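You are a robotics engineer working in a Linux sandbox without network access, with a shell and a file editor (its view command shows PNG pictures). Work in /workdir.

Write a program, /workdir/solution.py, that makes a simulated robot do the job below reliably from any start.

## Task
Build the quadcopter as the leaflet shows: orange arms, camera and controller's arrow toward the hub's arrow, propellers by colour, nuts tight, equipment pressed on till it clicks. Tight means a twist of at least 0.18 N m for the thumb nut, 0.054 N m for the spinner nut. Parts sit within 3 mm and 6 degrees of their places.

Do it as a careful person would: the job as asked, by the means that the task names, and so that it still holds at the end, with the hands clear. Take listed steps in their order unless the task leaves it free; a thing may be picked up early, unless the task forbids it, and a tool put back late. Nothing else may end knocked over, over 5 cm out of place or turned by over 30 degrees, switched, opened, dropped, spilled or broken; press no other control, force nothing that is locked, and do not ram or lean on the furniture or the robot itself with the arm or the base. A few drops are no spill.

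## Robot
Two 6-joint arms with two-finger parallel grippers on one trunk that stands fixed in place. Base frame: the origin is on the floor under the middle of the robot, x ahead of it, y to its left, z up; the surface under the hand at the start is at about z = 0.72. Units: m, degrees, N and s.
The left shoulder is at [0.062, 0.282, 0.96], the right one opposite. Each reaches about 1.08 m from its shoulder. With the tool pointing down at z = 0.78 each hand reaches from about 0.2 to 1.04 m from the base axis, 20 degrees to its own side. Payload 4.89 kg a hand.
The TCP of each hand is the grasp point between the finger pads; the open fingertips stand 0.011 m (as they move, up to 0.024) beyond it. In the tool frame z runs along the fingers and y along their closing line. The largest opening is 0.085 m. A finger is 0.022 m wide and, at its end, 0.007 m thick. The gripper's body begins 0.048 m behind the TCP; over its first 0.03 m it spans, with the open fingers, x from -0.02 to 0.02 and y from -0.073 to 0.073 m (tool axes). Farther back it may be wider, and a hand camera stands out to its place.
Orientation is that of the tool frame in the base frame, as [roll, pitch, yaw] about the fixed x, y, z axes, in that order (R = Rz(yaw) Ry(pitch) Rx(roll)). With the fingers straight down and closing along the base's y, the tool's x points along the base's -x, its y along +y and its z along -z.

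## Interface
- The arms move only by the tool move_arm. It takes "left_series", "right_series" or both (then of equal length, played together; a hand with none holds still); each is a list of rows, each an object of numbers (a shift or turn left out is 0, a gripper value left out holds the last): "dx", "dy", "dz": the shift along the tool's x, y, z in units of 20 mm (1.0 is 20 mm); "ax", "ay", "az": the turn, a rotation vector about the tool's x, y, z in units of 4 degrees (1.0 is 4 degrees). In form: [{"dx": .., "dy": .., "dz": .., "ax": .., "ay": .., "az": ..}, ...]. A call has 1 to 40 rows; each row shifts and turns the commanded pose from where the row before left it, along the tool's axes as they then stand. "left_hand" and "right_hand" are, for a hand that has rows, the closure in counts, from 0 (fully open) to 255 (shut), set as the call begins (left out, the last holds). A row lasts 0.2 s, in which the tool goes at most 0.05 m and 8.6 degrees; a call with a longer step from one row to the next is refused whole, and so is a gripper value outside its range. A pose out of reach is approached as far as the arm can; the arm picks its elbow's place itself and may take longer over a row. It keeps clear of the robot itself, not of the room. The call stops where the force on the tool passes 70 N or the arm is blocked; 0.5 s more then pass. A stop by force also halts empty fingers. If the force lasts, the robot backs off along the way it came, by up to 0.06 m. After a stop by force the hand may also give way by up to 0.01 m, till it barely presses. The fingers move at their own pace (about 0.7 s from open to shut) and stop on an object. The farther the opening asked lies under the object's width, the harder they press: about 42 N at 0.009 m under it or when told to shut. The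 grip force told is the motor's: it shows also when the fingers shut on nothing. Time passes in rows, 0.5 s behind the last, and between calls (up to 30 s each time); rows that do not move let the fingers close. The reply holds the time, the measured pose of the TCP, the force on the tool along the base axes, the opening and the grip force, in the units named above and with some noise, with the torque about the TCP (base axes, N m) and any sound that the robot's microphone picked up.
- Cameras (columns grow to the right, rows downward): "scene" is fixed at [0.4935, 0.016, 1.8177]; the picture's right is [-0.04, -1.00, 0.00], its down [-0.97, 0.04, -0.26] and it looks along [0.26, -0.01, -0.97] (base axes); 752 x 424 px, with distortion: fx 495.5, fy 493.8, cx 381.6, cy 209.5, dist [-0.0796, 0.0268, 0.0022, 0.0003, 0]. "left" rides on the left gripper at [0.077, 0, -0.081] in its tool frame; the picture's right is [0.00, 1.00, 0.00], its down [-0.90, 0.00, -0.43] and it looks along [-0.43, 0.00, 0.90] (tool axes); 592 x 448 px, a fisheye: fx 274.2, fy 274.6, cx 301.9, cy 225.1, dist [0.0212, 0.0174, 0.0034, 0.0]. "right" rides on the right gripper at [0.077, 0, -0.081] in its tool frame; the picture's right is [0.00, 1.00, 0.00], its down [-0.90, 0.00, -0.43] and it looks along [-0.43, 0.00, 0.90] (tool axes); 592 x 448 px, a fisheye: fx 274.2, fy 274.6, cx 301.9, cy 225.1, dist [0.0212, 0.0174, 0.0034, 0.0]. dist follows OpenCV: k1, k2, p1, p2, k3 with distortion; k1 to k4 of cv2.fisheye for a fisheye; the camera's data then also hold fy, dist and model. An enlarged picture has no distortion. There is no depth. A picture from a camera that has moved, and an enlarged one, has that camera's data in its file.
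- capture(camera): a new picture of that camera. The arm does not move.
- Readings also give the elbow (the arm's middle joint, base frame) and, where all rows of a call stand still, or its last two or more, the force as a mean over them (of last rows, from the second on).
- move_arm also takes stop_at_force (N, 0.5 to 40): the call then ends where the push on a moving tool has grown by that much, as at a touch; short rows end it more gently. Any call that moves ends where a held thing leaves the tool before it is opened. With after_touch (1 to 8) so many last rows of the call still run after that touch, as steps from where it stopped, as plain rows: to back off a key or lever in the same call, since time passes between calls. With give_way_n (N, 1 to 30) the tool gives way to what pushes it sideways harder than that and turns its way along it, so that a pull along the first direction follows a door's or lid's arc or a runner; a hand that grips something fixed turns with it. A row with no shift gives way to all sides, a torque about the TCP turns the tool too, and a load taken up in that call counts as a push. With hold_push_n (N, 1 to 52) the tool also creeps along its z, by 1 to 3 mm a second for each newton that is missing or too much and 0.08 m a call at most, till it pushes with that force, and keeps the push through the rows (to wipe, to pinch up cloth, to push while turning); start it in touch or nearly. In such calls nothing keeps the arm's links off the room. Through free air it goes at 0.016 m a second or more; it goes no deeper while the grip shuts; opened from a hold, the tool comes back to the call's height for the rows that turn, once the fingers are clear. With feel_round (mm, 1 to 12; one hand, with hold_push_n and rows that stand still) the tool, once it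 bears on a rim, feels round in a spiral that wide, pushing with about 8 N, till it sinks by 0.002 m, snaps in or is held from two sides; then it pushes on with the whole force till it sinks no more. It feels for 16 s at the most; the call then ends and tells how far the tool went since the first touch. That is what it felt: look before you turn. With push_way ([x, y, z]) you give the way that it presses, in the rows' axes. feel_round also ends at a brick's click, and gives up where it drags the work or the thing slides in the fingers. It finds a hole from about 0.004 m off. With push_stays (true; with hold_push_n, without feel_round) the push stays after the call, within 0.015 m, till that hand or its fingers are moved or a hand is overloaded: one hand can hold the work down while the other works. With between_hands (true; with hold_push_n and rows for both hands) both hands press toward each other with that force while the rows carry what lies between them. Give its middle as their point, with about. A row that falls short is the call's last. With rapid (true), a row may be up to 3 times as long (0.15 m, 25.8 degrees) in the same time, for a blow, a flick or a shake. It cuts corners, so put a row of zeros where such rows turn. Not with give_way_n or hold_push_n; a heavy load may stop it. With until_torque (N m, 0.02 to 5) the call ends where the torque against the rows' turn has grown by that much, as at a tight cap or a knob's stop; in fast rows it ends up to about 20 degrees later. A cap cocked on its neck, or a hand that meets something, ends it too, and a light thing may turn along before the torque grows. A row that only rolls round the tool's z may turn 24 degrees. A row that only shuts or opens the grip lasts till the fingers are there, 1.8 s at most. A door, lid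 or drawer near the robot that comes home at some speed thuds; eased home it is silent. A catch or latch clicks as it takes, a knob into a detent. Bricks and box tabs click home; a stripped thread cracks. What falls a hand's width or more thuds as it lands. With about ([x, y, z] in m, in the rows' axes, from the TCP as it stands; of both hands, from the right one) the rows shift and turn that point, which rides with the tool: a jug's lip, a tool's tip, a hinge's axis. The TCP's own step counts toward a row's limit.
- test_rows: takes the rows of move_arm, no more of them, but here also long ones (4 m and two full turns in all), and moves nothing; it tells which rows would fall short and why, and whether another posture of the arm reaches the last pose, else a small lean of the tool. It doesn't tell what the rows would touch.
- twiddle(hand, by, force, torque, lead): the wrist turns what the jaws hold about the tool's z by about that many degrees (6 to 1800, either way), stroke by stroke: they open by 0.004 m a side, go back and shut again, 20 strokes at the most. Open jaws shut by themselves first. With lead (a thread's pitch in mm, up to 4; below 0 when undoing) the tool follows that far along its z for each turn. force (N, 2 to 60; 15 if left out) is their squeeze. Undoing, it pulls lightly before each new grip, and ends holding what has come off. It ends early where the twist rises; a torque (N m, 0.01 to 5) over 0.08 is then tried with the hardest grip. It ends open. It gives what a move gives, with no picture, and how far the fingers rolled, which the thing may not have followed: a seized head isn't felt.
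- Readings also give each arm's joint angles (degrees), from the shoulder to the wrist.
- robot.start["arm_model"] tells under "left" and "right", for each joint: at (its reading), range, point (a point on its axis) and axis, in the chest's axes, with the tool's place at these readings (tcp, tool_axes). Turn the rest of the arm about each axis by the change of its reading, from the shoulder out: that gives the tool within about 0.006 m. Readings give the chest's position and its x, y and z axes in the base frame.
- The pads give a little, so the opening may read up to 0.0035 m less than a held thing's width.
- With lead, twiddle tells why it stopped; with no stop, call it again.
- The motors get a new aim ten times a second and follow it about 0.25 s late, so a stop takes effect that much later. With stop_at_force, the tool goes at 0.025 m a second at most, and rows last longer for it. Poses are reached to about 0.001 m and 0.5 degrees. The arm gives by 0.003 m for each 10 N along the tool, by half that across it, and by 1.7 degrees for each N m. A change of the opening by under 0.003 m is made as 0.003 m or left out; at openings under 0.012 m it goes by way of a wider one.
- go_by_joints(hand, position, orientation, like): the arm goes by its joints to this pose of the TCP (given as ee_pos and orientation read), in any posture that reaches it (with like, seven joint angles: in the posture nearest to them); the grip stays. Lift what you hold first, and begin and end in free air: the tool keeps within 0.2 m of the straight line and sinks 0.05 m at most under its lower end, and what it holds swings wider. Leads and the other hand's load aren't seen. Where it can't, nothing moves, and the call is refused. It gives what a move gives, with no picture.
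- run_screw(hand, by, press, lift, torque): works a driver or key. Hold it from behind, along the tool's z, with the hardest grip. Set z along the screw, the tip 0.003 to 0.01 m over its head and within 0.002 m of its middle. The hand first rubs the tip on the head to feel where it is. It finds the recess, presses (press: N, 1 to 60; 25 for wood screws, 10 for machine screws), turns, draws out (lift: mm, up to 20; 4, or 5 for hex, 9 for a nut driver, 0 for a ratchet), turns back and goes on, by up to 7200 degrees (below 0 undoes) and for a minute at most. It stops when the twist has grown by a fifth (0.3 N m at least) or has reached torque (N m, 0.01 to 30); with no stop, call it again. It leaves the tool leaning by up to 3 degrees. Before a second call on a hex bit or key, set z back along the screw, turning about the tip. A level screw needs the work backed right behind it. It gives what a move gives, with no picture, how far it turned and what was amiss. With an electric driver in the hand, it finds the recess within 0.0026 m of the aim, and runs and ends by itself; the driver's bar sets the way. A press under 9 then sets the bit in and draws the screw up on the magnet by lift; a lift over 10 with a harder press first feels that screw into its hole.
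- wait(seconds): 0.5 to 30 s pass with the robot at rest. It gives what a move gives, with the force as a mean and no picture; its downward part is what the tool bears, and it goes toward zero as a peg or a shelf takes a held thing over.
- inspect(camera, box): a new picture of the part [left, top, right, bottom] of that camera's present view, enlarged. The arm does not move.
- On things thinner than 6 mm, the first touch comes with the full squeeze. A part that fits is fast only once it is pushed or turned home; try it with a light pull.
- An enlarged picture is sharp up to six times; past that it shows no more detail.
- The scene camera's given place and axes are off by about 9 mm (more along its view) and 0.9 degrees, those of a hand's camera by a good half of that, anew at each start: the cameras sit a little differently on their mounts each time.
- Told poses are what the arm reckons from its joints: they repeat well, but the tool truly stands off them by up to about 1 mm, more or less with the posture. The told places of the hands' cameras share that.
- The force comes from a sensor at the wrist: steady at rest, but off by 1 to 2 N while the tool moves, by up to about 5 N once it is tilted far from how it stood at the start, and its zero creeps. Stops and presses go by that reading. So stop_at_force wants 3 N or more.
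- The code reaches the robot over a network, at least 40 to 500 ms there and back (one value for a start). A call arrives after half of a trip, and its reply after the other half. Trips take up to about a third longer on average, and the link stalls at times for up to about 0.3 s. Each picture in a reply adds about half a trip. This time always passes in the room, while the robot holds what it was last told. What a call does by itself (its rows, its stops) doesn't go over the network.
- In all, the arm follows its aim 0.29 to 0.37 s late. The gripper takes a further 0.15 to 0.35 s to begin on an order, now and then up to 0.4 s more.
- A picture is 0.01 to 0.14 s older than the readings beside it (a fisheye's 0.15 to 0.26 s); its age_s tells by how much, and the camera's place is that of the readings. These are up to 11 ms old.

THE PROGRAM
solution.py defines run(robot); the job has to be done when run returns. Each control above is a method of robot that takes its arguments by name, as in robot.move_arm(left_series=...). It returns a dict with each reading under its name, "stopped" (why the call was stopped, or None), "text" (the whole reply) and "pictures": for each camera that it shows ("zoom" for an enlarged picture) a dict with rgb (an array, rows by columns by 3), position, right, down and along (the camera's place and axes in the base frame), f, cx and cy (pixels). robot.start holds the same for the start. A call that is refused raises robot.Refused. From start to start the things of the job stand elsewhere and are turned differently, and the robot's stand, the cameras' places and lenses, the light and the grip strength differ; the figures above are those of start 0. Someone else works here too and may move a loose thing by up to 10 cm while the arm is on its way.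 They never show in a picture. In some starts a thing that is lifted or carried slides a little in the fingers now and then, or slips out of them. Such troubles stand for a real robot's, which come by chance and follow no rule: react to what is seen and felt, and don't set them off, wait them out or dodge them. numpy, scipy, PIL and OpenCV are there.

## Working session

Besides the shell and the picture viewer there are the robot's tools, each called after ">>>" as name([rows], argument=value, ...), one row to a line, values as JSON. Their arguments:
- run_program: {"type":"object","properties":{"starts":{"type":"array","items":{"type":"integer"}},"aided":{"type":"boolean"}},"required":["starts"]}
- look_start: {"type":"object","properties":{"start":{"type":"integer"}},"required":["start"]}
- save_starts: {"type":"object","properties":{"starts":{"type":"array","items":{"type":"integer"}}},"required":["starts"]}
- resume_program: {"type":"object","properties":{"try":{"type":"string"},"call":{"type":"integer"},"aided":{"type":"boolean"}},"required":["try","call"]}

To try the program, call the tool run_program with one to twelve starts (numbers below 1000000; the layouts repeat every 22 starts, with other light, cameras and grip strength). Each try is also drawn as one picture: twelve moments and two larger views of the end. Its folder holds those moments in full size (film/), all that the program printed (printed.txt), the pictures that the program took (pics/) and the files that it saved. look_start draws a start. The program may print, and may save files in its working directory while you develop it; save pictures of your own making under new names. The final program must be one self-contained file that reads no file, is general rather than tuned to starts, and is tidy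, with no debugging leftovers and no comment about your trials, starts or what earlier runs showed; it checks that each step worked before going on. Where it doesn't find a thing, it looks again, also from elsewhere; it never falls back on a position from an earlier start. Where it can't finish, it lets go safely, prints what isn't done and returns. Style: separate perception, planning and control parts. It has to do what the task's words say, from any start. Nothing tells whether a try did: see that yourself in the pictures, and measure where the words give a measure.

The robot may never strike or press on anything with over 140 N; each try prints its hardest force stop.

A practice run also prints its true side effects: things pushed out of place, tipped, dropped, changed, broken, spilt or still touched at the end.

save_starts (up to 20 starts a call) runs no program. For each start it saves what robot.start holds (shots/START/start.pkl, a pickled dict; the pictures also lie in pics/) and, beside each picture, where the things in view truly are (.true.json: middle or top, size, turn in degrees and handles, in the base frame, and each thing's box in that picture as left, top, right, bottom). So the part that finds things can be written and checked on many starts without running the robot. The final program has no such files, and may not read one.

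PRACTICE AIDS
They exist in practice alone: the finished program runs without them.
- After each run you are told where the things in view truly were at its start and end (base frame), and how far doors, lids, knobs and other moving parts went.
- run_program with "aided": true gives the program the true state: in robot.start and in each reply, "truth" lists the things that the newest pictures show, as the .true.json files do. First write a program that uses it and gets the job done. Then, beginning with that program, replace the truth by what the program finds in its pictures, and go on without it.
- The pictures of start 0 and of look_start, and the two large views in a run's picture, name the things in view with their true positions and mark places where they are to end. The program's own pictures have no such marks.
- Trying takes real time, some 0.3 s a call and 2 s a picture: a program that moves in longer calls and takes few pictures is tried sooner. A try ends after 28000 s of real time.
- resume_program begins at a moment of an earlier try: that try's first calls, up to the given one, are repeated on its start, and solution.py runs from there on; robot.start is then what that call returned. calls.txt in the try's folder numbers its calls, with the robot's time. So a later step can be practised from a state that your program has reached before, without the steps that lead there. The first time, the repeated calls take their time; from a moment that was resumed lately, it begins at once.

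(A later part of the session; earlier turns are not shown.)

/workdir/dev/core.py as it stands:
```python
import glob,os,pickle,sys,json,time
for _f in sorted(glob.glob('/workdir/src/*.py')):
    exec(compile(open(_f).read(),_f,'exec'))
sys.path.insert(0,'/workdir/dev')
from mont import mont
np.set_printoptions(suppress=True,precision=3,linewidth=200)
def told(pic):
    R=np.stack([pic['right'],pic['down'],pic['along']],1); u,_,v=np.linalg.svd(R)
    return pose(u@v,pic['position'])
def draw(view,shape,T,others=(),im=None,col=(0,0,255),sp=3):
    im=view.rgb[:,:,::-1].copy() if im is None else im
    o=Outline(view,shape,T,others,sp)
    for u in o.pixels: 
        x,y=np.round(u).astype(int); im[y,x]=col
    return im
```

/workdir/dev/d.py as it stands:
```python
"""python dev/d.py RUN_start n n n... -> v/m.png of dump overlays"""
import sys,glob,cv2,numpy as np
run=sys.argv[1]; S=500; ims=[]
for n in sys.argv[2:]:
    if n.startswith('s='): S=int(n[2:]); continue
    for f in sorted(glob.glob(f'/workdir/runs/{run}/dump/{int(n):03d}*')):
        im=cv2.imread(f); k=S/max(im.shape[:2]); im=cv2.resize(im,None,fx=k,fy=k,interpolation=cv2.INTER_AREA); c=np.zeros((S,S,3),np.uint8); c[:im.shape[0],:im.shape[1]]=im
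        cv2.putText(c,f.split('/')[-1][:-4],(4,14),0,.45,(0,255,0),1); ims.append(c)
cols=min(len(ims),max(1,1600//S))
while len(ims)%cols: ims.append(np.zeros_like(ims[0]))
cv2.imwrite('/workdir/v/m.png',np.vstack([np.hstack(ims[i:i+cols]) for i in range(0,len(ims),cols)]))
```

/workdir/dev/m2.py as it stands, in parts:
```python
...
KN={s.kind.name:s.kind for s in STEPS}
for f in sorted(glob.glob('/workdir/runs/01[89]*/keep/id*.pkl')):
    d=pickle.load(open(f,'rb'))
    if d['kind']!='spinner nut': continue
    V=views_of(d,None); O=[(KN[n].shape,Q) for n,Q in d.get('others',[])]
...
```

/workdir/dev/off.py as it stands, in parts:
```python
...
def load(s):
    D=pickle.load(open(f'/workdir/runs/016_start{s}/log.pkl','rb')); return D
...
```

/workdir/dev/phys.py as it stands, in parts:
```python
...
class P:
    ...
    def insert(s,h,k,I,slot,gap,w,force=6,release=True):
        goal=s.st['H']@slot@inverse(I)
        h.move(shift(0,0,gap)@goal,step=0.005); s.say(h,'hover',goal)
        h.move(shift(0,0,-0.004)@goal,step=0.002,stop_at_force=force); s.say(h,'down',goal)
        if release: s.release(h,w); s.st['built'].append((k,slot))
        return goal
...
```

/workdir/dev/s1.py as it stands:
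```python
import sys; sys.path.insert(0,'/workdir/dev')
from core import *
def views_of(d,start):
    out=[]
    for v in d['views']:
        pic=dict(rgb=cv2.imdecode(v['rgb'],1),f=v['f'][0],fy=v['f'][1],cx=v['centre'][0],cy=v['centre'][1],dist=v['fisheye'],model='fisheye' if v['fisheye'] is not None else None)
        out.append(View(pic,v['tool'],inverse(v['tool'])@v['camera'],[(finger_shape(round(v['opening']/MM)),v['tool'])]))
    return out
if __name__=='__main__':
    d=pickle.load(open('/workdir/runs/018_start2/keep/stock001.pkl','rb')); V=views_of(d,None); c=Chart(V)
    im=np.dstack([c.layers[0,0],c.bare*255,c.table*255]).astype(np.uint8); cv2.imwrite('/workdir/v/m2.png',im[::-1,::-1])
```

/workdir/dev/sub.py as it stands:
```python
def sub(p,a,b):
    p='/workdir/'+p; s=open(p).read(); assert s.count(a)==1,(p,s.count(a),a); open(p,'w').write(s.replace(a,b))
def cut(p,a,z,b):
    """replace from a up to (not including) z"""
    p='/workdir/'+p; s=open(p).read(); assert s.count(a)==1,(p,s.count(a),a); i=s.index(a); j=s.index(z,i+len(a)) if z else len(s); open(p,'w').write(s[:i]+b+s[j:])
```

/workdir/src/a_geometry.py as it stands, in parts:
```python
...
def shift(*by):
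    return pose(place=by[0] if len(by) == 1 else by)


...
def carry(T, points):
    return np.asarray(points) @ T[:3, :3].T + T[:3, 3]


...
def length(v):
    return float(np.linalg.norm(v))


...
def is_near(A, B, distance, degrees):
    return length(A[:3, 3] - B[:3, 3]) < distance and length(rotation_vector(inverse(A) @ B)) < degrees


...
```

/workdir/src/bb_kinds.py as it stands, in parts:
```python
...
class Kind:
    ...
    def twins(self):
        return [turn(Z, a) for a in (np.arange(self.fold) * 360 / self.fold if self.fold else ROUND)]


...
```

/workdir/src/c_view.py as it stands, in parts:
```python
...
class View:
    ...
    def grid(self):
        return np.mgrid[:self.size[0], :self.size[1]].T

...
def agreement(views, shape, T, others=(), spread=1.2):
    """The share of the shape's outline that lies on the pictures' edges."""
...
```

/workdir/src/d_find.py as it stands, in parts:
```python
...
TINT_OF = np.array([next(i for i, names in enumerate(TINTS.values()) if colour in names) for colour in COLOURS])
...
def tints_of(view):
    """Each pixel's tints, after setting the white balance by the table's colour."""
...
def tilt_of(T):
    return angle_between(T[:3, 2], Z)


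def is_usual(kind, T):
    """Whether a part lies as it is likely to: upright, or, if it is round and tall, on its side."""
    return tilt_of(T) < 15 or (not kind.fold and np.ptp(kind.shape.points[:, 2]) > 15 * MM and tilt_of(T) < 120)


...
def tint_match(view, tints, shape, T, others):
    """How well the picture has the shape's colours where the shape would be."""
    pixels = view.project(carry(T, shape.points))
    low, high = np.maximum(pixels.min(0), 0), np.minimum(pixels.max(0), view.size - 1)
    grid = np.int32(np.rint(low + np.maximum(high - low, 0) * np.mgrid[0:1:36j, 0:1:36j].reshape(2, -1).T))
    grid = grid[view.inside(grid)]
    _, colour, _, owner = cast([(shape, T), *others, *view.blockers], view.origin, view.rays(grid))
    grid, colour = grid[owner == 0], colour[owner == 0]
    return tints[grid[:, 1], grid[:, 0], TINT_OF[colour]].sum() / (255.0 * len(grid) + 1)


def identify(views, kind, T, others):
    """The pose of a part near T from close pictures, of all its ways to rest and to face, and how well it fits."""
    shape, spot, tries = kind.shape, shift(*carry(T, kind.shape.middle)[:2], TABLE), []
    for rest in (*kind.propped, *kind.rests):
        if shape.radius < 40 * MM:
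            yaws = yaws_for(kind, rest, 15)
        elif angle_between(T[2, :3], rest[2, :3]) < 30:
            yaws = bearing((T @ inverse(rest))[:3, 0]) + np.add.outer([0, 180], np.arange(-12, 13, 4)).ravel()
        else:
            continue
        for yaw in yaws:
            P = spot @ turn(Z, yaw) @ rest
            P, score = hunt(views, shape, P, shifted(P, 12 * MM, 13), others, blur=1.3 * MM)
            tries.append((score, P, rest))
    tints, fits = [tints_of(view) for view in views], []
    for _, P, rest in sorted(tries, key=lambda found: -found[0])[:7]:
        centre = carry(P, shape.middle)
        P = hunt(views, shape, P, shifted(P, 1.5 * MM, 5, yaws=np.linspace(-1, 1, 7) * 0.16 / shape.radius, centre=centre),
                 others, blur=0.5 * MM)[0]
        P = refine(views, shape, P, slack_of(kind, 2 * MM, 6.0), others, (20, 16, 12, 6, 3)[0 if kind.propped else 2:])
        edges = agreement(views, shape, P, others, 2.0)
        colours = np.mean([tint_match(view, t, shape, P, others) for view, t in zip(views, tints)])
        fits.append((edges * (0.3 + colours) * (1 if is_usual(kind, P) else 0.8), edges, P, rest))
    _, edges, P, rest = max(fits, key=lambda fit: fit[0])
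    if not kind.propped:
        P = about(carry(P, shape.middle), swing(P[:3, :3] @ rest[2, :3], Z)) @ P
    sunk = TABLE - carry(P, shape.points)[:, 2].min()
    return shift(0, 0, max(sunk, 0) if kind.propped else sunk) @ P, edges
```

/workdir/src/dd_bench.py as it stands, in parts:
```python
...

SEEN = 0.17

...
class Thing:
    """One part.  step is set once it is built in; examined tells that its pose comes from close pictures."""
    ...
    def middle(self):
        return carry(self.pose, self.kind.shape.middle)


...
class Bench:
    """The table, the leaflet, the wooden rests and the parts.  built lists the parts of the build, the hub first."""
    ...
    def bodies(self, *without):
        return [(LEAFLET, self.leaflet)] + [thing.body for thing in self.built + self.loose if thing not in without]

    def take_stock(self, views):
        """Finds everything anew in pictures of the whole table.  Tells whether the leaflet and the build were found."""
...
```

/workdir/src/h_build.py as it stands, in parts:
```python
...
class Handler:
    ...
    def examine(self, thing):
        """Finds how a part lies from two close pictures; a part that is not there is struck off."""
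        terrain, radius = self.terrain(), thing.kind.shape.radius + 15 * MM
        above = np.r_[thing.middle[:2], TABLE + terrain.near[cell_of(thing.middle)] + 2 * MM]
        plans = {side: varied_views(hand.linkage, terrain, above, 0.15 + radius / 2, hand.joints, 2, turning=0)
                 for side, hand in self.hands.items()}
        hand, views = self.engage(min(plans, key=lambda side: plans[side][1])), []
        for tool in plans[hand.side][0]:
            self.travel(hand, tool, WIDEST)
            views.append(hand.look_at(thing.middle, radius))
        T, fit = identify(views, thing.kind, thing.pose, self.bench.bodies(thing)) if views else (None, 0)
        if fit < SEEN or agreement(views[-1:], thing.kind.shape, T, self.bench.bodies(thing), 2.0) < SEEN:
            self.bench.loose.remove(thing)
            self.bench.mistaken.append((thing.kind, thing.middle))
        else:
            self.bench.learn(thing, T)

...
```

```bash
cd /workdir && cat > dev/m3.py <<'E'
from s1 import *
import collections
KN={s.kind.name:s.kind for s in STEPS}; R=collections.defaultdict(list)
for f in sorted(glob.glob('/workdir/runs/01[89]*/keep/id*.pkl')):
    d=pickle.load(open(f,'rb'))
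    if d['kind']=='spinner nut': continue
    V=views_of(d,None); O=[(KN[n].shape,Q) for n,Q in d.get('others',[])]; k=KN[d['kind']]; P=d['P']
    ti=[tint_match(v,tints_of(v),k.shape,P,O) for v in V]; ag=[agreement([v],k.shape,P,O,2.0) for v in V]
    R[k.name].append((min(ti),min(ag),f.split('/')[3].replace('start','')+':'+f[-7:-4]))
for n,L in R.items():
    print(n,len(L),'med %.2f %.2f'%(np.median([l[0] for l in L]),np.median([l[1] for l in L])),' '.join('%.2f/%.2f(%s)'%l for l in sorted(L,key=lambda l:l[0]*l[1])[:5]))
E
cd dev && python3 m3.py; cat t2.py | head -40
```

```text
white propeller 15 med 0.97 0.62 0.01/0.00(019_7:003) 0.95/0.48(019_9:141) 0.97/0.51(019_0:003) 0.97/0.53(018_5:007) 0.97/0.56(019_9:003)
battery 13 med 0.91 0.52 0.00/0.00(018_0:006) 0.08/0.03(018_0:008) 0.75/0.22(018_3:090) 0.92/0.37(018_5:072) 0.92/0.49(019_9:083)
hub 28 med 0.81 0.60 0.06/0.06(018_2:006) 0.33/0.02(018_5:005) 0.65/0.58(018_0:010) 0.67/0.61(018_0:013) 0.75/0.55(019_10:003)
orange arm 25 med 0.85 0.68 0.67/0.60(018_3:023) 0.79/0.64(018_5:012) 0.86/0.59(018_0:040) 0.74/0.70(019_10:026) 0.79/0.66(019_4:026)
black arm 26 med 0.79 0.66 0.72/0.25(019_0:025) 0.77/0.48(018_2:037) 0.60/0.66(018_3:042) 0.66/0.60(018_3:015) 0.83/0.54(019_9:043)
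top deck 14 med 0.93 0.69 0.08/0.04(019_4:046) 0.93/0.64(019_9:052) 0.94/0.64(019_4:044) 0.93/0.65(019_4:049) 0.94/0.65(018_4:061)
thumb nut 18 med 0.62 0.32 0.00/0.00(018_3:060) 0.00/0.00(019_0:085) 0.00/0.00(019_4:067) 0.25/0.14(018_4:069) 0.17/0.39(019_7:064)
camera 19 med 0.96 0.35 0.00/0.00(018_4:077) 0.00/0.00(018_4:092) 0.00/0.04(018_4:097) 0.18/0.09(018_4:100) 0.95/0.22(018_3:071)
controller 20 med 0.89 0.45 0.49/0.23(018_5:086) 0.56/0.28(018_3:130) 0.58/0.29(019_8:083) 0.89/0.20(018_3:133) 0.57/0.36(018_3:101)
canopy 13 med 0.91 0.53 0.00/0.01(018_5:102) 0.04/0.02(018_5:107) 0.74/0.07(018_0:120) 0.90/0.25(018_2:085) 0.90/0.43(019_8:096)
mast 18 med 0.98 0.22 0.99/0.11(018_2:106) 0.98/0.12(018_2:099) 0.98/0.13(018_2:143) 0.98/0.14(018_2:120) 0.98/0.15(018_2:137)
green propeller 6 med 0.92 0.57 0.88/0.53(019_9:123) 0.93/0.52(019_7:135) 0.88/0.58(019_7:144) 0.96/0.57(019_8:127) 0.95/0.59(019_9:132)
from off import *
PAL=np.float32([(133,175,175),(0,0,0),(255,255,255),(0,0,0),(255,140,0),(100,160,0),(255,0,0),(0,0,255),(160,0,255),(0,200,0)])
def pic(c,k): return np.uint8(np.clip(np.moveaxis(c.layers[k],0,-1)/255@PAL,0,255))[:,:,::-1].copy()
ORDER=sorted([s.kind for s in STEPS],key=lambda k:-len(k.shape.from_above(np.eye(4),CELL)[0]))
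ims=[]; out={}
for s in map(int,sys.argv[1:]):
    D,vs=survey(s); t0=time.time(); c=Chart(vs); im=pic(c,1); L=find_leaflet(c); c.cover(LEAFLET,L); line=[]; th=[]
    for k in ORDER:
        T=find(c,k)
        if T is None: line.append(f'MISSING {k.name}'); continue
        th.append((k.name,T)); c.cover(k.shape,T)
        m=carry(T,k.shape.middle); tr=[t for t in D['truth'] if k in NAMES[t['name']]]
        tilt=angle_between(T[:3,2],Z)
        if tr:
            t=min(tr,key=lambda t:length(m-t['centre'])); e=length(m-t['centre'])*1000
            dy=wrap(bearing(T[:3,0])-t['yaw']+(0 if 'arm' in t['name'] or 'prop' in t['name'] else 90),360/k.fold) if k.fold else 0
            if e>4 or abs(dy)>5 or abs(tilt-t['tilt'])>3 or c.last[1]<0.4: line.append('%s e%.1f y%.0f t%.0f/%d s%.2f'%(k.name,e,dy,tilt,t['tilt'],c.last[1]))
        else: line.append('(%.2f,%.2f)s%.2f'%(m[0],m[1],c.last[1]))
    find(c,SPINNER); line.append('extra %s'%(c.last and round(c.last[1],2)))
    H=c.leftovers(); tab=c.table; out[s]=dict(things=th,table=tab,leaflet=L,left=H)
    print(s,'t%.0f'%(time.time()-t0),'; '.join(line))
    for sh,T in c.covered:
        f=footprint(sh,T); im[f&~ndimage.binary_erosion(f)]=(255,0,255)
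    im[H>0.005]=(0,80,120); im[H>0.015]=(0,40,60); im[H>0.025]=(255,255,0); im[tab&~ndimage.binary_erosion(tab)]=(0,255,0)
    ims.append(im[::-1,::-1][40:440,80:740])
mont(ims[:6],'/workdir/v/m.png',3)
if len(out)>8: pickle.dump(out,open('found16.pkl','wb'))
```

```bash
cd /workdir && python3 dev/d.py 019_start7 s=400 64 && cp v/m.png /tmp/a.png && python3 dev/d.py 018_start0 s=400 120 && cp v/m.png /tmp/b.png && python3 dev/d.py 018_start4 s=400 69 && cp v/m.png /tmp/c.png && python3 dev/d.py 018_start5 s=400 86 && python3 -c "
import cv2,numpy as np
r=lambda p:cv2.imread(p)
cv2.imwrite('v/m.png',np.vstack([np.hstack([r('/tmp/a.png'),r('/tmp/b.png')]),np.hstack([r('/tmp/c.png'),r('v/m.png')])]))"; grep -A6 "#64 " runs/019_start7/log.txt | cut -c1-160; cat dev/off.py
```

```text
 255  643    identify thumb nut #64 q0.56 at [781.1 99.7 720.0] moved [0.0 0.0 0.0] tr [-0.9 -0.3 0.4] y0 t0/0 cpu1
 255  643   TAKE thumb nut left [0.0 0.0 5.0] lean 0/0 skew 0 open 42 to [539.7 -199.5 753.0] t0
 257  648    take thumbnut #65 q0.52 [0.5 0.0 -0.0] [-0.0 -0.0 1.3] tr [-0.5 -0.2 0.4] y0 t0/0
 260  655    shut 24.1 F [-0.9 -0.2 0.7]
 261  655    sight_grip thumbnut #66 q0.49 [0.0 0.0 -0.2] [0.0 -0.6 -2.0] tr [-0.3 -0.4 -0.8] y0 t1/0
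 264  662    held #67 q0.68 [-0.1 -0.0 0.1] [0.0 -0.2 2.0] tr [0.4 -0.2 0.1] y0 t0/1 
 264  662    sight_anchors topdeck #68 q0.65 [0.2 -0.0 0.3] [-0.0 0.0 0.0] tr [-0.1 -0.0 0.2] y-1 t0/0
from core import *
STARTS=(0,1,5,8,9,10,11,12,13,15,18)
def load(s):
    D=pickle.load(open(f'/workdir/runs/016_start{s}/log.pkl','rb')); return D
def mk(l,mount): return View(l['pic'],l['pose'],mount,[(finger_shape(round(l['opening']/MM)),l['pose'])])
def hubT(D):
    t=[t for t in D['truth'] if 'hub' in t['name']][0]; return shift(*t['centre'][:2],0.72)@turn(Z,t['yaw']-90)
def survey(s):
    D=load(s); cal=pickle.load(open('/workdir/dev/cal16.pkl','rb'))[s]
    if s==0: cal['right']=CAMERA_MOUNT
    return D,[mk(l,cal[l['hand']]) for l in D['log'] if l['tag']=='survey']
NAMES={'quadcopter hub':[HUB],'motor arm':[ORANGE_ARM,BLACK_ARM],'top deck':[DECK],'small propeller':[GREEN_PROPELLER,WHITE_PROPELLER],'thumb nut':[THUMB_NUT],'flight controller':[CONTROLLER],'small battery':[BATTERY],'nose camera':[CAMERA],'snap canopy':[CANOPY],'compass mast':[MAST],'spinner nut':[SPINNER]}
if __name__=='__main__':
    for k in dict.fromkeys(s.kind for s in STEPS): print(k.name,[(round(angle_between(R[:3,2],Z)),round(R[2,3]*1000,1)) for R in k.rests],len(k.shape.wire))
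    cal={}
    for s in STARTS:
        D=load(s); T0=hubT(D); cal[s]={}
        for h in SIDES:
            t=time.time(); vs=[mk(l,CAMERA_MOUNT) for l in D['log'] if l['tag']=='hub' and l['hand']==h]
            M,T,q=fit_mount(vs,HUB.shape,shift(0.004,-0.003,0)@T0@turn(Z,3)); cal[s][h]=M; E=inverse(CAMERA_MOUNT)@M
            print(s,h,len(vs),(E[:3,3]*1000).round(1),rotation_vector(E).round(2),'hub',((T[:3,3]-T0[:3,3])*1000).round(1),rotation_vector(inverse(T0)@T).round(2),'q %.2f t %.1f'%(q,time.time()-t))
    pickle.dump(cal,open('cal16.pkl','wb'))
```

View /workdir/v/m.png

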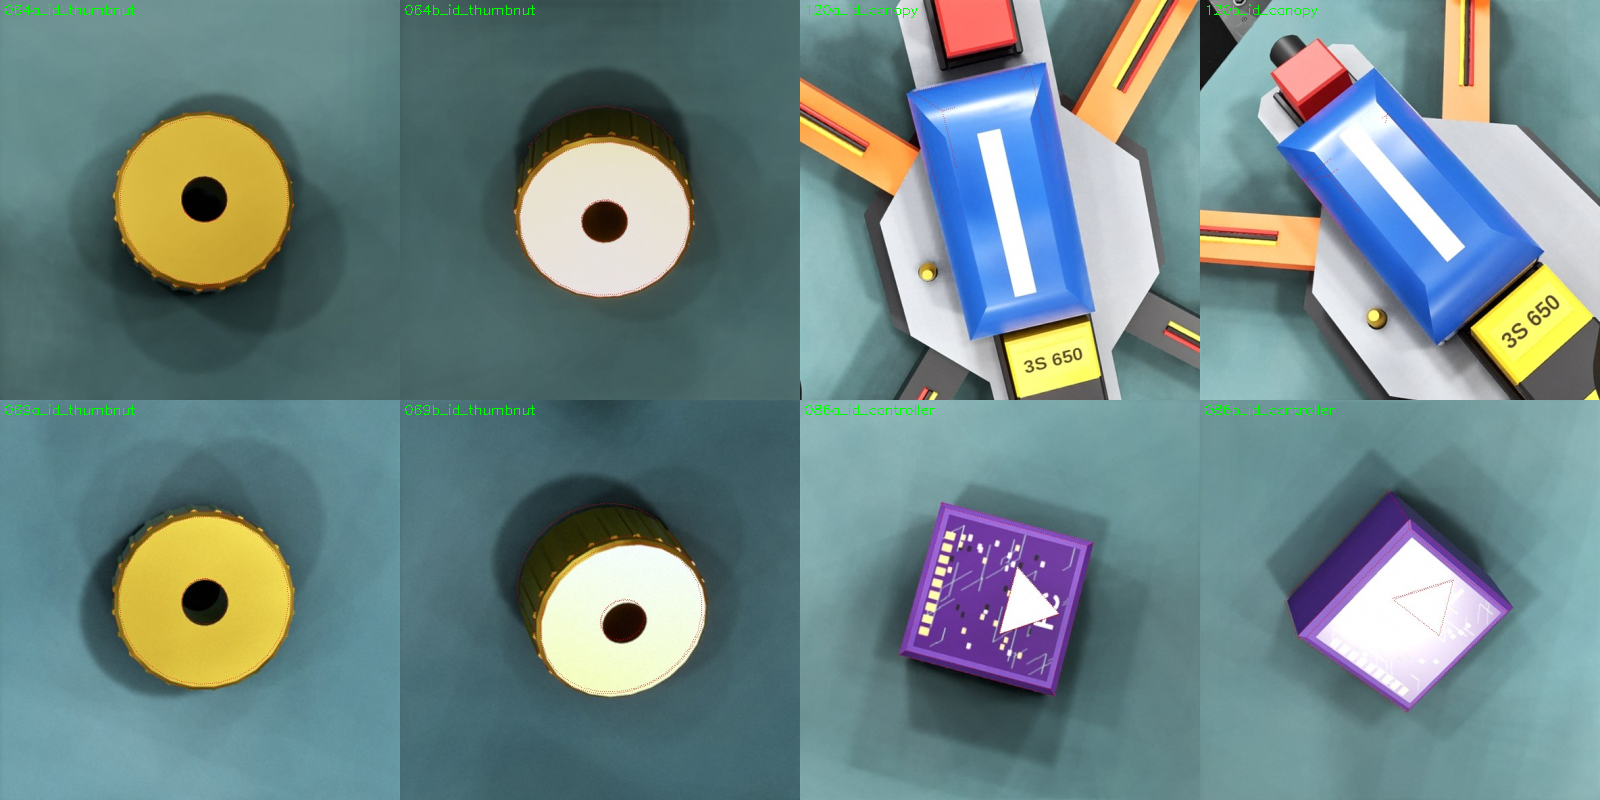

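```bash
cd /workdir && ls runs/019_start0 runs/019_start0/film | head -40; for s in 0 4 7 8 9 10; do echo == $s; sed -n '/STEP 6 /,/DONE 6\|SETBACK the thumb nut does/p' runs/019_start$s/log.txt | grep -E "lower|twiddle|wring|DONE|SETBACK|anchors" | tail -11 | cut -c1-150; done
```

```text
runs/019_start0:
calls.txt
dump
film
film.png
keep
log.txt
pics
printed.txt
solution.py

runs/019_start0/film:
00_0s.png
01_24s.png
02_88s.png
03_135s.png
04_195s.png
05_253s.png
06_357s.png
07_446s.png
08_616s.png
09_815s.png
10_1067s.png
11_1150s.png
== 0
 328  918    wring (60.0, 0.22) True [-0.3 1.4 0.3] [-0.2 -0.3 22.0] F [-1.0 0.3 1.2] T [-20.0 -190.0 -60.0]
 332  924    sight_anchors topdeck #83 q0.05 [1.2 1.7 -0.0] [0.0 0.0 -0.9] tr [0.4 -4.9 0.1] y-27 t0/0
 332  924 SETBACK the thumb nut does not sit in its place False
 336  932 SETBACK the thumb nut is not where it was seen True
 359  962 SETBACK no thumb nut is to be seen True
 381  995 SETBACK no thumb nut is to be seen True
 403 1027 SETBACK no thumb nut is to be seen True
 425 1057 SETBACK no thumb nut is to be seen True
 447 1089 SETBACK no thumb nut is to be seen True
 469 1120 SETBACK no thumb nut is to be seen True
 491 1150 SETBACK no thumb nut is to be seen True
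== 4
 253  729    sight_anchors topdeck #65 q0.05 [-3.2 0.4 0.0] [-0.0 0.0 1.8] tr [3.4 2.7 0.5] y-23 t0/0
 253  729 SETBACK the thumb nut does not sit in its place False
 257  736 SETBACK the thumb nut is not where it was seen True
 280  766 SETBACK no thumb nut is to be seen True
 302  798 SETBACK no thumb nut is to be seen True
 324  829 SETBACK no thumb nut is to be seen True
 346  860 SETBACK no thumb nut is to be seen True
 368  891 SETBACK no thumb nut is to be seen True
 390  922 SETBACK no thumb nut is to be seen True
 412  952 SETBACK no thumb nut is to be seen True
 434  984 SETBACK no thumb nut is to be seen True
== 7
 264  662    sight_anchors topdeck #68 q0.65 [0.2 -0.0 0.3] [-0.0 0.0 0.0] tr [-0.1 -0.0 0.2] y-1 t0/0
 266  664    sight_anchors topdeck #70 q0.59 [-0.2 0.0 -0.2] [0.0 0.0 -0.0] tr [-0.3 0.0 -0.0] y-1 t0/0
 268  668    lower from [0.5 0.4 15.6] to [-0.1 0.4 5.5] touch F [0.2 0.1 0.9]
 269  712    twiddle (680.0, 1.0) 680.0 [-0.7 1.3 -1.3] F [0.3 0.0 -0.1]
 271  762    twiddle (680.0, 1.0) 680.0 [-1.9 0.8 -1.2] F [-0.3 -0.4 0.0]
 273  811    twiddle (680.0, 1.0) 680.0 [-0.8 1.4 -1.2] F [-0.9 0.0 -0.2]
 277  829    wring (60.0, 0.22) False [0.5 -1.4 2.2] [0.2 -0.4 60.0] F [-2.2 0.4 12.0] T [200.0 150.0 30.0]
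 282  847    wring (60.0, 0.22) False [0.2 -1.3 0.8] [0.1 0.0 59.5] F [-3.3 0.3 11.3] T [150.0 180.0 40.0]
 287  866    wring (60.0, 0.22) True [0.1 -0.7 2.9] [-0.0 -0.3 47.3] F [-0.3 -0.4 0.9] T [-80.0 -50.0 -180.0]
 291  874    sight_anchors topdeck #71 q0.65 [-1.4 -0.2 0.1] [-0.0 0.0 -3.3] tr [-0.7 -0.2 0.1] y-0 t0/0
 291  874 DONE 6 h-3 a0 a0 a-1 a-1 d-3
== 8
 225  561    sight_anchors topdeck #60 q0.69 [0.1 -0.1 -0.1] [0.0 0.0 -0.0] tr [0.2 -0.3 0.3] y0 t0/0
 227  564    sight_anchors topdeck #62 q0.62 [0.3 -0.3 -0.3] [0.1 0.0 -0.0] tr [0.4 -0.6 -0.0] y0 t0/0
 229  568    lower from [-0.1 0.7 15.9] to [-0.0 -0.2 5.5] touch F [0.6 -0.7 -0.1]
 230  609    twiddle (680.0, 1.0) 680.0 [-0.7 0.5 -1.6] F [0.2 -0.3 -0.3]
 232  657    twiddle (680.0, 1.0) 680.0 [-1.0 0.1 -1.9] F [0.3 0.0 -0.5]
 234  704    twiddle (680.0, 1.0) 680.0 [-1.2 1.0 -1.2] F [0.1 -0.1 -0.1]
 238  722    wring (60.0, 0.22) False [0.2 -0.6 1.9] [0.2 -0.6 59.7] F [-1.8 -0.5 12.4] T [70.0 120.0 50.0]
 242  738    wring (60.0, 0.22) False [0.4 -1.1 0.6] [-0.2 0.0 59.6] F [-1.8 -1.9 12.8] T [70.0 -30.0 50.0]
 247  755    wring (60.0, 0.22) True [-0.3 0.3 1.0] [-0.2 0.1 46.2] F [0.7 0.0 1.6] T [70.0 60.0 -160.0]
 251  762    sight_anchors topdeck #63 q0.69 [-0.6 -0.1 0.1] [0.1 0.0 -1.9] tr [-0.1 0.4 0.1] y0 t0/0
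 251  762 DONE 6 h-3 a-1 a-1 a-1 a0 d-2
== 9
 227  533    sight_anchors topdeck #65 q0.67 [-0.7 0.0 0.2] [-0.1 -0.0 0.1] tr [0.4 0.5 -0.4] y0 t0/0
 229  536    sight_anchors topdeck #67 q0.60 [-0.1 -0.1 -0.1] [-0.0 -0.0 -0.0] tr [0.3 0.4 -0.5] y0 t0/0
 231  540    lower from [0.6 0.5 15.8] to [-0.1 0.2 5.8] touch F [-0.7 0.5 1.3]
 232  583    twiddle (680.0, 1.0) 680.0 [0.5 0.4 -1.1] F [-0.9 0.6 0.8]
 234  630    twiddle (680.0, 1.0) 680.0 [-0.7 0.4 -1.3] F [-0.4 0.2 0.0]
 236  679    twiddle (680.0, 1.0) 680.0 [-0.4 -0.2 -1.7] F [-0.4 0.9 0.3]
 240  697    wring (60.0, 0.22) False [-0.4 -1.0 2.5] [-0.1 0.0 59.8] F [-1.2 1.7 12.5] T [-150.0 20.0 50.0]
 245  714    wring (60.0, 0.22) False [-1.0 0.7 1.8] [-0.2 0.0 59.6] F [-0.9 2.9 12.7] T [-10.0 -110.0 30.0]
 250  732    wring (60.0, 0.22) True [-1.2 0.7 3.6] [-0.2 -0.1 51.8] F [-0.4 0.8 1.8] T [-170.0 -40.0 -130.0]
 254  739    sight_anchors topdeck #68 q0.70 [3.1 -1.4 0.0] [-0.0 -0.0 0.9] tr [0.4 1.0 -0.5] y0 t0/0
 254  739 DONE 6 h1 a-2 a0 a-1 a-2 d1
== 10
 210  578    sight_anchors topdeck #61 q0.64 [0.1 -0.2 0.1] [0.0 0.0 -0.0] tr [0.1 -0.3 0.7] y-0 t0/0
 212  581    sight_anchors topdeck #63 q0.53 [0.3 0.1 -0.2] [0.0 0.1 -0.0] tr [0.4 -0.2 0.5] y-0 t0/0
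 214  586    lower from [-0.8 -0.6 15.7] to [0.2 -0.1 4.9] touch F [-0.9 0.5 0.7]
 215  630    twiddle (680.0, 1.0) 680.0 [-1.3 1.0 0.0] F [-0.4 -0.1 -0.9]
 217  680    twiddle (680.0, 1.0) 680.0 [-1.2 1.3 -0.2] F [-0.7 -0.4 -0.6]
 219  730    twiddle (680.0, 1.0) 680.0 [-0.2 1.4 -0.3] F [-0.3 0.4 -0.4]
 223  749    wring (60.0, 0.22) False [-0.3 -0.9 1.3] [-0.2 0.1 59.7] F [-2.4 -0.8 11.0] T [60.0 10.0 30.0]
 227  767    wring (60.0, 0.22) False [-0.6 0.1 2.3] [-0.2 -0.3 59.6] F [-1.4 0.0 11.7] T [-30.0 -10.0 50.0]
 232  786    wring (60.0, 0.22) True [-0.7 0.7 2.9] [-0.1 0.1 47.4] F [0.4 0.3 0.3] T [-110.0 -50.0 -190.0]
 236  794    sight_anchors topdeck #64 q0.11 [0.1 -0.6 -0.1] [-0.0 0.0 3.0] tr [-6.6 -2.7 0.3] y-42 t0/0
 236  794 DONE 6 h44 a41 a41 a41 a41 d-45
```

```bash
cd /workdir && for s in 0 2 3 4 5 7; do echo == $s; sed -n '/STEP 6 /,/DONE 6\|SETBACK the thumb nut does/p' runs/018_start$s/log.txt | grep -E "twiddle|STOPPED|DONE|SETBACK|anchors" | tail -7 | cut -c1-220; done; grep -n "twiddle" runs/018_start0/calls.txt | head -5
```

```text
== 0
 360  916    twiddle (720, 1.0, 0.23) 720.0 [-0.2 -0.1 0.0] F [-1.3 0.1 0.4]
 362  970    twiddle (720, 1.0, 0.23) 720.0 [-0.1 0.4 -0.7] F [-0.8 0.2 0.3]
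 364 1024    twiddle (720, 1.0, 0.23) 720.0 [0.3 0.1 -1.9] F [-1.2 0.2 0.0]
 366 1039    STOPPED twiddle the twist at the wrist rose to the torque asked for
 366 1039    twiddle (720, 1.0, 0.23) 8.0 [-0.2 0.4 0.0] F [-1.1 -0.2 0.1]
 369 1044    sight_anchors topdeck #73 q0.72 [-1.2 -0.5 0.1] [0.0 0.0 -3.8] tr [0.6 0.3 0.2] y-0 t0/0
 369 1044 DONE 6 h-4 a-3 a-1 a-1 a-2 d-3
== 2
 255  623    twiddle (720, 1.0, 0.23) 720.0 [0.2 0.0 -1.0] F [-0.6 -0.3 -0.2]
 257  677    twiddle (720, 1.0, 0.23) 720.0 [-0.6 0.3 -1.3] F [-1.2 -0.6 -0.1]
 259  730    twiddle (720, 1.0, 0.23) 720.0 [0.0 -1.0 -0.9] F [-0.7 -0.3 -0.3]
 261  745    STOPPED twiddle the twist at the wrist rose to the torque asked for
 261  745    twiddle (720, 1.0, 0.23) 9.0 [-0.2 -0.1 0.2] F [-0.9 -0.4 -0.5]
 264  749    sight_anchors topdeck #59 q0.10 [0.5 -0.3 0.0] [-0.0 -0.0 -2.9] tr [1.5 1.1 0.2] y7 t0/0
 264  749 DONE 6 h-10 a-8 a-7 a-6 a-7 d-10
== 3
 260  714    twiddle (720, 1.0, 0.23) 720.0 [0.4 -0.1 -1.3] F [0.0 -0.6 0.2]
 262  770    twiddle (720, 1.0, 0.23) 720.0 [-1.3 -0.3 -0.6] F [0.1 -0.7 0.4]
 264  826    twiddle (720, 1.0, 0.23) 720.0 [-0.9 -0.2 -0.4] F [-0.3 -0.8 0.4]
 266  842    STOPPED twiddle the twist at the wrist rose to the torque asked for
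 266  842    twiddle (720, 1.0, 0.23) 16.0 [-0.1 -0.1 0.1] F [-0.1 -0.9 0.5]
 269  847    sight_anchors topdeck #69 q0.60 [-1.3 1.4 0.4] [0.1 -0.0 -3.5] tr [-0.0 0.5 0.1] y0 t0/0
 269  847 DONE 6 h-3 a-1 a-1 a0 a0 d-4
== 4
 259  654    twiddle (720, 1.0, 0.23) 720.0 [-0.4 0.1 -1.2] F [0.2 0.2 -0.7]
 261  707    twiddle (720, 1.0, 0.23) 720.0 [0.0 1.1 0.5] F [0.5 0.4 -0.1]
 263  762    twiddle (720, 1.0, 0.23) 720.0 [-1.6 0.9 -0.3] F [0.4 0.3 0.4]
 265  779    STOPPED twiddle the twist at the wrist rose to the torque asked for
 265  779    twiddle (720, 1.0, 0.23) 50.0 [0.2 0.7 0.0] F [0.3 0.3 -0.1]
 268  783    sight_anchors topdeck #75 q0.18 [-0.8 2.3 0.0] [0.0 -0.0 -4.0] tr [-0.4 -0.0 0.8] y4 t0/0
 268  783 DONE 6 h-8 a-5 a-6 a-5 a-5 d-8
== 5
 226  534    sight_anchors topdeck #57 q0.60 [0.1 0.0 -0.2] [0.0 0.0 0.0] tr [0.5 0.2 -0.3] y-0 t0/0
 229  590    twiddle (720, 1.0, 0.23) 720.0 [-0.1 -0.5 -1.4] F [-0.4 -0.5 0.2]
 231  646    twiddle (720, 1.0, 0.23) 720.0 [-0.1 -0.3 -0.9] F [-0.5 -0.3 -0.1]
 233  711    STOPPED twiddle it turns too hard, or the strokes slip, at about 0.21 N m
 233  711    twiddle (720, 1.0, 0.23) 690.0 [0.2 -0.6 -0.3] F [-0.2 0.3 0.5]
 236  716    sight_anchors topdeck #58 q0.66 [-2.0 0.3 0.2] [-0.0 0.0 -2.9] tr [0.5 0.5 -0.1] y-0 t0/0
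 236  716 DONE 6 h-4 a-1 a-1 a-1 a-1 d-3
== 7
359:359 915.9 s twiddle
361:361 969.7 s twiddle
363:363 1023.7 s twiddle
365:365 1039.1 s twiddlesed: can't read runs/018_start7/log.txt: No such file or directory
```

```bash
cd /workdir
cat > /tmp/e.py <<'E'
import sys; sys.path.insert(0,'/workdir/dev')
from sub import *
sub('src/d_find.py','''    """How well the picture has the shape's colours where the shape would be."""''','''    """How well the picture has the shape's colours where the shape would be.  Glare may hide any colour."""''')
sub('src/d_find.py','''    grid, colour = grid[owner == 0], colour[owner == 0]
    return tints[grid[:, 1], grid[:, 0], TINT_OF[colour]].sum() / (255.0 * len(grid) + 1)
''','''    (columns, rows), colour = grid[owner == 0].T, colour[owner == 0]
    glare = view.rgb[rows, columns].min(1) > 205
    return np.maximum(tints[rows, columns, TINT_OF[colour]] / 255, 0.55 * glare).sum() / (len(rows) + 30)


def likeness(views, tints, shape, T, others):
    """For each view, how well it shows a placed shape's edges and colours."""
    return np.array([(0.15 + agreement([view], shape, T, others, 2.0)) * tint_match(view, t, shape, T, others)
                     for view, t in zip(views, tints)])
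''')
sub('src/d_find.py','''        edges = agreement(views, shape, P, others, 2.0)
        colours = np.mean([tint_match(view, t, shape, P, others) for view, t in zip(views, tints)])
        fits.append((edges * (0.3 + colours) * (1 if is_usual(kind, P) else 0.8), edges, P, rest))
    _, edges, P, rest = max(fits, key=lambda fit: fit[0])''','''        likes = likeness(views, tints, shape, P, others)
        fits.append((likes.mean() * (1 if is_usual(kind, P) else 0.85), likes.min(), P, rest))
    _, fit, P, rest = max(fits, key=lambda fit: fit[0])''')
sub('src/d_find.py',"else sunk) @ P, edges","else sunk) @ P, fit")
sub('src/h_build.py',"if fit < SEEN or agreement(views[-1:], thing.kind.shape, T, self.bench.bodies(thing), 2.0) < SEEN:","if fit < ALIKE:")
sub('src/dd_bench.py',"SEEN = 0.17","SEEN, ALIKE = 0.17, 0.14")
E
python3 /tmp/e.py; cat > dev/m3.py <<'E'
from s1 import *
import collections
KN={s.kind.name:s.kind for s in STEPS}; R=collections.defaultdict(list)
for f in sorted(glob.glob('/workdir/runs/%s*/keep/id*.pkl'%sys.argv[1])):
    d=pickle.load(open(f,'rb'))
    V=views_of(d,None); O=[(KN[n].shape,Q) for n,Q in d.get('others',[])]; k=KN[d['kind']]; P0=d['P']
    P,q=identify(V,k,d['T'],O); ch=not any(is_near(P@t@shift(k.shape.middle),P0@shift(k.shape.middle),2*MM,10) for t in k.twins())
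    R[k.name].append((q,f.split('/')[3].replace('start','')[4:]+':'+f[-7:-4]+('*t%.0f/%.0f'%(tilt_of(P),tilt_of(P0)) if ch else '')))
for n,L in R.items():
    print(n,len(L),'med %.2f'%np.median([l[0] for l in L]),' '.join('%.2f(%s)'%l for l in sorted(L) if l[0]<0.28 or '*' in l[1]))
E
cat > dev/m4.py <<'E'
from s1 import *
KN={s.kind.name:s.kind for s in STEPS}
for f in sys.argv[1:]:
    d=pickle.load(open(f,'rb')); V=views_of(d,None); B=Bench()
    B.built=[Thing(KN[n],T,STEPS[i]) for i,(n,T) in enumerate(d['built'])]
    ok=B.take_stock(V); old=d['loose']
    print(f.split('/')[3][4:],f[-7:-4],ok,len(B.built),len(B.loose),'|',' '.join('%s(%.0f,%.0f)t%.0f'%(t.kind.name[:7],*t.middle[:2]*1000,tilt_of(t.pose)) for t in B.loose if t.kind is SPINNER or not any(n==t.kind.name and length(carry(T,t.kind.shape.middle)-t.middle)<5*MM for n,T in old)),flush=True)
E
cd dev; (python3 m3.py 019 > /tmp/m3.txt &) ; python3 m4.py $(for s in 0 4 7 8 9 10; do ls /workdir/runs/019_start$s/keep/stock*.pkl | sed -n '2p;$p'; done) /workdir/runs/019_start9/keep/stock167.pkl /workdir/runs/019_start7/keep/stock180.pkl /workdir/runs/019_start8/keep/stock175.pkl; sleep 20; cat /tmp/m3.txt
```

```text
start0 002 True 0 20 | camera(974,-283)t90 spinner(903,-310)t0 spinner(948,-324)t90 spinner(1048,-301)t90 spinner(937,-259)t0
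start0 099 True 6 13 | spinner(904,-312)t90 spinner(948,-324)t90 spinner(1042,-301)t0 spinner(936,-257)t0
start4 002 True 0 20 | spinner(870,-471)t90 spinner(799,-418)t90 spinner(837,-225)t90 spinner(887,-328)t90
start4 083 True 6 13 | spinner(799,-418)t90 spinner(869,-471)t90 spinner(888,-327)t90 spinner(834,-225)t90
start7 002 True 0 20 | spinner(810,-432)t90 spinner(827,-346)t90 spinner(741,-139)t90 spinner(836,-303)t0
start7 209 True 17 3 | spinner(837,-304)t0 spinner(718,-90)t0 spinner(429,-20)t0
start8 002 True 0 20 | spinner(880,-379)t90 spinner(947,-54)t90 spinner(798,-145)t0 spinner(875,-164)t0
start8 199 True 17 3 | spinner(879,-383)t90 spinner(601,219)t0 spinner(948,-52)t90
start9 002 True 0 20 | spinner(824,-338)t90 spinner(710,-451)t90 spinner(949,-359)t90 spinner(842,-121)t90
start9 191 True 16 4 | spinner(949,-361)t90 spinner(824,-338)t90 spinner(842,-121)t90 spinner(419,-19)t0
start10 002 True 0 20 | spinner(785,-350)t90 spinner(870,-456)t90 spinner(881,-163)t0 spinner(866,-210)t90
start10 002 True 0 20 | spinner(785,-350)t90 spinner(870,-456)t90 spinner(881,-163)t0 spinner(866,-210)t90
start9 167 True 16 4 | spinner(949,-360)t90 spinner(419,-20)t0 spinner(825,-339)t90 spinner(841,-121)t90
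start7 180 True 16 4 | spinner(810,-432)t0 spinner(838,-302)t90 spinner(827,-346)t90 spinner(430,-20)t0
start8 175 True 17 3 | spinner(879,-379)t90 spinner(948,-55)t90 spinner(601,219)t0
```

```bash
cd /workdir && sleep 100; cat /tmp/m3.txt; for d in runs/01[89]_start*; do echo $d takes $(grep -c TAKE $d/log.txt) slid $(grep -c SLID $d/log.txt) slip $(grep -c "slipped" $d/log.txt); grep -B4 "slipped" $d/log.txt | grep -E "TAKE|shut|slipped|held" | cut -c1-120; done
```

```text
white propeller 11 med 0.71 0.00(7:003)
battery 4 med 0.65 
hub 12 med 0.62 
orange arm 13 med 0.67 
black arm 14 med 0.62 
top deck 9 med 0.73 0.03(4:046*t7/4)
thumb nut 10 med 0.44 0.00(0:085) 0.00(4:067)
camera 6 med 0.65 
spinner nut 35 med 0.06 0.00(7:181*t90/90) 0.00(8:176*t90/90) 0.00(8:188*t90/90) 0.00(9:174*t0/90) 0.00(9:186*t90/90) 0.00(9:189*t0/90) 0.01(8:179*t90/180) 0.02(9:177*t90/90) 0.02(8:197*t90/90) 0.02(9:183*t90/90) 0.03(9:171*t90/90) 0.03(8:185*t90/90) 0.04(8:200*t90/90) 0.04(9:180) 0.05(8:182*t90/180) 0.05(9:168*t90/90) 0.06(9:192*t90/180) 0.06(7:204*t90/180) 0.06(8:194*t90/90) 0.07(8:191*t90/90) 0.07(7:207*t0/90) 0.22(7:201) 0.37(9:165*t0/90) 0.44(8:173*t0/180) 0.45(7:095*t0/180)
controller 3 med 0.63 
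canopy 5 med 0.63 
mast 7 med 0.51 
green propeller 6 med 0.68 
runs/018_start0 takes 19 slid 0 slip 3
 101  262   TAKE hub left [0.0 0.0 30.0] lean 0/0 skew 0 open 22 to [590.0 -140.0 720.0] t0
 106  280    shut 5.2 F [-0.3 0.4 0.3]
 107  281    STOPPED move_arm stopped in row 6 (left hand): the held thing left the tool; the commanded pose is now the 
 107  281 SETBACK the hub slipped out of the fingers True
 139  352    shut 5.2 F [0.4 0.1 0.4]
 141  356    STOPPED move_arm stopped in row 10 (left hand): the held thing left the tool; the commanded pose is now the
 141  356 SETBACK the hub slipped out of the fingers True
 218  549    shut 18.0 F [-0.1 0.7 0.5]
 220  554    STOPPED move_arm stopped in row 17 (left hand): the held thing left the tool; the commanded pose is now the
 220  554 SETBACK the black arm slipped out of the fingers True
runs/018_start2 takes 24 slid 0 slip 0
runs/018_start3 takes 25 slid 0 slip 1
 330 1010    shut 30.0 F [-0.4 -0.2 0.8]
 332 1015    STOPPED move_arm stopped in row 7 (right hand): the held thing left the tool; the commanded pose is now the
 332 1015 SETBACK the battery slipped out of the fingers True
runs/018_start4 takes 11 slid 0 slip 0
runs/018_start5 takes 15 slid 0 slip 0
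runs/019_start0 takes 11 slid 1 slip 0
runs/019_start10 takes 9 slid 0 slip 0
runs/019_start4 takes 8 slid 0 slip 0
runs/019_start7 takes 27 slid 1 slip 0
runs/019_start8 takes 21 slid 0 slip 0
runs/019_start9 takes 21 slid 0 slip 0
```

```bash
cd /workdir && for s in 0 4 7 8 9 10; do echo "$s: $(grep -E "DONE (4|5|6|9|11|15|16) " runs/019_start$s/log.txt | cut -c11- | tr '\n' '|')"; done; grep -E "anchors (orange|black)" runs/019_start9/log.txt | cut -c11-130 | head -12; cat dev/t3.py | head -60
```

```text
0: DONE 4 h0 a0 a0 a0 a-1|DONE 5 h0 a0 a0 a0 a-1 d0|
4: DONE 4 h-1 a0 a-0 a-1 a0|DONE 5 h-1 a-1 a-0 a-1 a-1 d-1|
7: DONE 4 h0 a0 a0 a0 a0|DONE 5 h0 a0 a0 a0 a0 d1|DONE 6 h-3 a0 a0 a-1 a-1 d-3|DONE 9 h-3 a0 a0 a-1 a-1 d-3|DONE 11 h-3 a0 a0 a-1 a-1 d-3|DONE 15 h-3 a0 a0 a-1 a-1 d-3|DONE 16 h-3 a-1 a0 a-1 a-1 d-3|
8: DONE 4 h0 a0 a0 a0 a0|DONE 5 h0 a0 a0 a0 a0 d0|DONE 6 h-3 a-1 a-1 a-1 a0 d-2|DONE 9 h-3 a-1 a-1 a0 a-1 d-2|DONE 11 h-3 a-1 a-1 a0 a-1 d-2|DONE 15 h-3 a-1 a-1 a0 a-1 d-2|DONE 16 h-3 a-1 a-1 a0 a-1 d-2|
9: DONE 4 h0 a0 a0 a0 a0|DONE 5 h0 a0 a0 a0 a0 d0|DONE 6 h1 a-2 a0 a-1 a-2 d1|DONE 9 h1 a-2 a0 a-1 a-3 d1|DONE 11 h1 a-2 a0 a-1 a-3 d1|DONE 15 h1 a-2 a0 a-1 a-3 d1|
10: DONE 4 h0 a0 a0 a0 a0|DONE 5 h0 a0 a0 a0 a0 d0|DONE 6 h44 a41 a41 a41 a41 d-45|
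   sight_anchors orangearm #127 q0.67 [-1.6 1.7 0.1] [-0.0 0.0 -4.1] tr [0.2 0.2 0.2] y-1 t0/0
   sight_anchors orangearm #129 q0.67 [0.3 0.2 0.0] [-0.0 0.0 0.2] tr [0.6 0.4 0.2] y-1 t0/0
   sight_anchors orangearm #130 q0.64 [-0.1 -0.2 -0.0] [-0.0 0.0 -0.0] tr [0.4 0.2 0.2] y-1 t0/0
   sight_anchors blackarm #136 q0.68 [-1.0 -1.7 0.0] [0.0 -0.0 -1.9] tr [0.5 0.0 0.1] y-0 t0/0
   sight_anchors blackarm #138 q0.64 [-0.5 0.0 0.0] [0.0 -0.0 -0.0] tr [-0.0 0.1 0.1] y-0 t0/0
   sight_anchors blackarm #139 q0.65 [-0.2 0.1 0.0] [0.0 0.0 0.0] tr [-0.2 0.2 0.1] y-0 t0/0
   sight_anchors orangearm #145 q0.68 [-0.3 -1.1 0.1] [0.0 0.0 -1.1] tr [-0.2 -0.4 0.3] y-0 t0/0
   sight_anchors orangearm #147 q0.68 [-0.1 -0.1 0.1] [0.0 0.0 -0.0] tr [-0.3 -0.4 0.3] y-0 t0/0
   sight_anchors orangearm #148 q0.64 [-0.2 -0.0 0.0] [0.0 0.0 -0.1] tr [-0.5 -0.5 0.4] y-0 t0/0
   sight_anchors blackarm #154 q0.64 [-3.6 1.0 0.0] [-0.0 -0.0 -3.5] tr [0.1 -0.0 -0.2] y0 t0/0
   sight_anchors blackarm #156 q0.66 [-0.0 -0.2 -0.0] [-0.0 -0.0 -0.0] tr [0.0 -0.3 -0.2] y0 t0/0
   sight_anchors blackarm #158 q0.64 [0.2 0.1 0.0] [-0.0 -0.0 -0.0] tr [0.2 -0.2 -0.2] y0 t0/0
"""offline planner test with perfect execution"""
from off import *
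F=pickle.load(open('/workdir/dev/found16.pkl','rb')); KN={s.kind.name:s.kind for s in STEPS}
class R: pass
def ev(T): return '(%.2f %.2f t%.0f)'%(T[0,3],T[1,3],tilt_of(T))
class Mock(Builder):
    def travel(s,hand,goal,opening=None):
        try: super().travel(hand,goal,opening)
        except Setback: s.log.append('NOPATH %s->%s'%(ev(hand.pose),ev(goal))); s.jump(hand,goal,opening)
    def jump(s,h,goal,opening=None):
        h.pose=goal; h.joints=h.linkage.solve(goal)[0][0]
        if opening is not None: h.opening=opening
    def examine(s,thing):
        terrain, radius = s.terrain(), thing.kind.shape.radius + 15 * MM
        above = np.r_[thing.middle[:2], TABLE + terrain.near[cell_of(thing.middle)] + 2 * MM]
        plans = {side: varied_views(hand.linkage, terrain, above, 0.15 + radius / 2, hand.joints, 2, turning=0) for side, hand in s.hands.items()}
        hand=s.engage(min(plans, key=lambda side: plans[side][1])); t=plans[hand.side][0]
        for tool in t: s.travel(hand,tool,WIDEST)
        a=angle_between(*[above-(T@CAMERA_MOUNT)[:3,3] for T in t]) if len(t)==2 else -1
        if a<22: s.log.append('views %s %.0f'%(thing.kind.name,a))
        thing.examined=True
        if thing.kind is DECK and thing.pose[2,3]>0.7205: thing.pose=shift(*thing.pose[:2,3],0.732 if thing.pose[0,3]<1.065 else 0.724)@turn(Z,bearing(thing.pose[:3,0]))
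        thing.pose=shift(0,0,max(TABLE-carry(thing.pose,thing.kind.shape.points)[:,2].min(),0))@thing.pose; s.bench.learn(thing,thing.pose)
    def take(s,thing,tr):
        h=s.engage(tr.side); tool=tr.tool_for(thing.pose); s.travel(h,backed(tool,LOOK_BACK),tr.opening); s.jump(h,shift(0,0,LIFT)@tool,tr.width)
        h.hold=Hold(thing,inverse(tr.grip),tr.width); thing.examined=False; s.cur='%s%s %s l%.0f%s'%(thing.kind.name,ev(thing.pose),tr.side[0],angle_between(tool[:3,2],-Z),' skew%d'%tr.skew if tr.skew else '')+(' tight' if tr.opening<tr.width+0.009 else ''); return h
    def set_down(s,h,goal):
        t=goal@inverse(h.hold.pose); s.travel(h,shift(0,0,LIFT)@t); h.hold.thing.pose=goal; h.hold=None; s.jump(h,backed(t,LOOK_BACK)); s.log.append(s.cur+'->'+ev(goal)+'l%.0f'%angle_between(t[:3,2],-Z))
    def seat(s,h,step,seat):
        g=s.bench.part(step.carrier).pose@seat; t=g@inverse(h.hold.pose); s.travel(h,shift(0,0,step.kind.hover+LIFT)@t); h.hold.thing.pose=g; h.hold=None; s.jump(h,backed(t,LOOK_BACK))
        if 'tight' in s.cur or angle_between(t[:3,2],-Z)>5: s.log.append(s.cur+' seat l%.0f'%angle_between(t[:3,2],-Z))
    def confirm(s,*a): pass
if __name__=='__main__':
  for st in map(int,sys.argv[1:]):
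    D=load(st); r=R(); r.start=D['start']; b=Mock(r); b.log=[]; f=F[st]; b.rows=0
    for h in b.hands.values():
        def mv(*goals,step=0.045,opening=None,h=h): b.rows+=len(h.rows(goals,step)); b.jump(h,goals[-1],opening)
        h.move=mv; b.jump(h,h.home)
    B=b.bench; B.table,B.leaflet,B.leftovers=f['table'],f['leaflet'],f['left']; B.loose=[Thing(KN[n],T) for n,T in f['things']]; t0=time.time()
    for step in STEPS:
        try: b.build_in(step)
        except Setback as e: b.log.append('FAIL %s %s'%(e,[ev(t.pose) for t in B.loose if t.kind is step.kind])); break
    print(st,'site',b.site[:2,3],round(bearing(b.site[:3,0])),'t%.0f rows %d'%(time.time()-t0,b.rows),'\n   '+'\n   '.join(b.log),flush=True)
```

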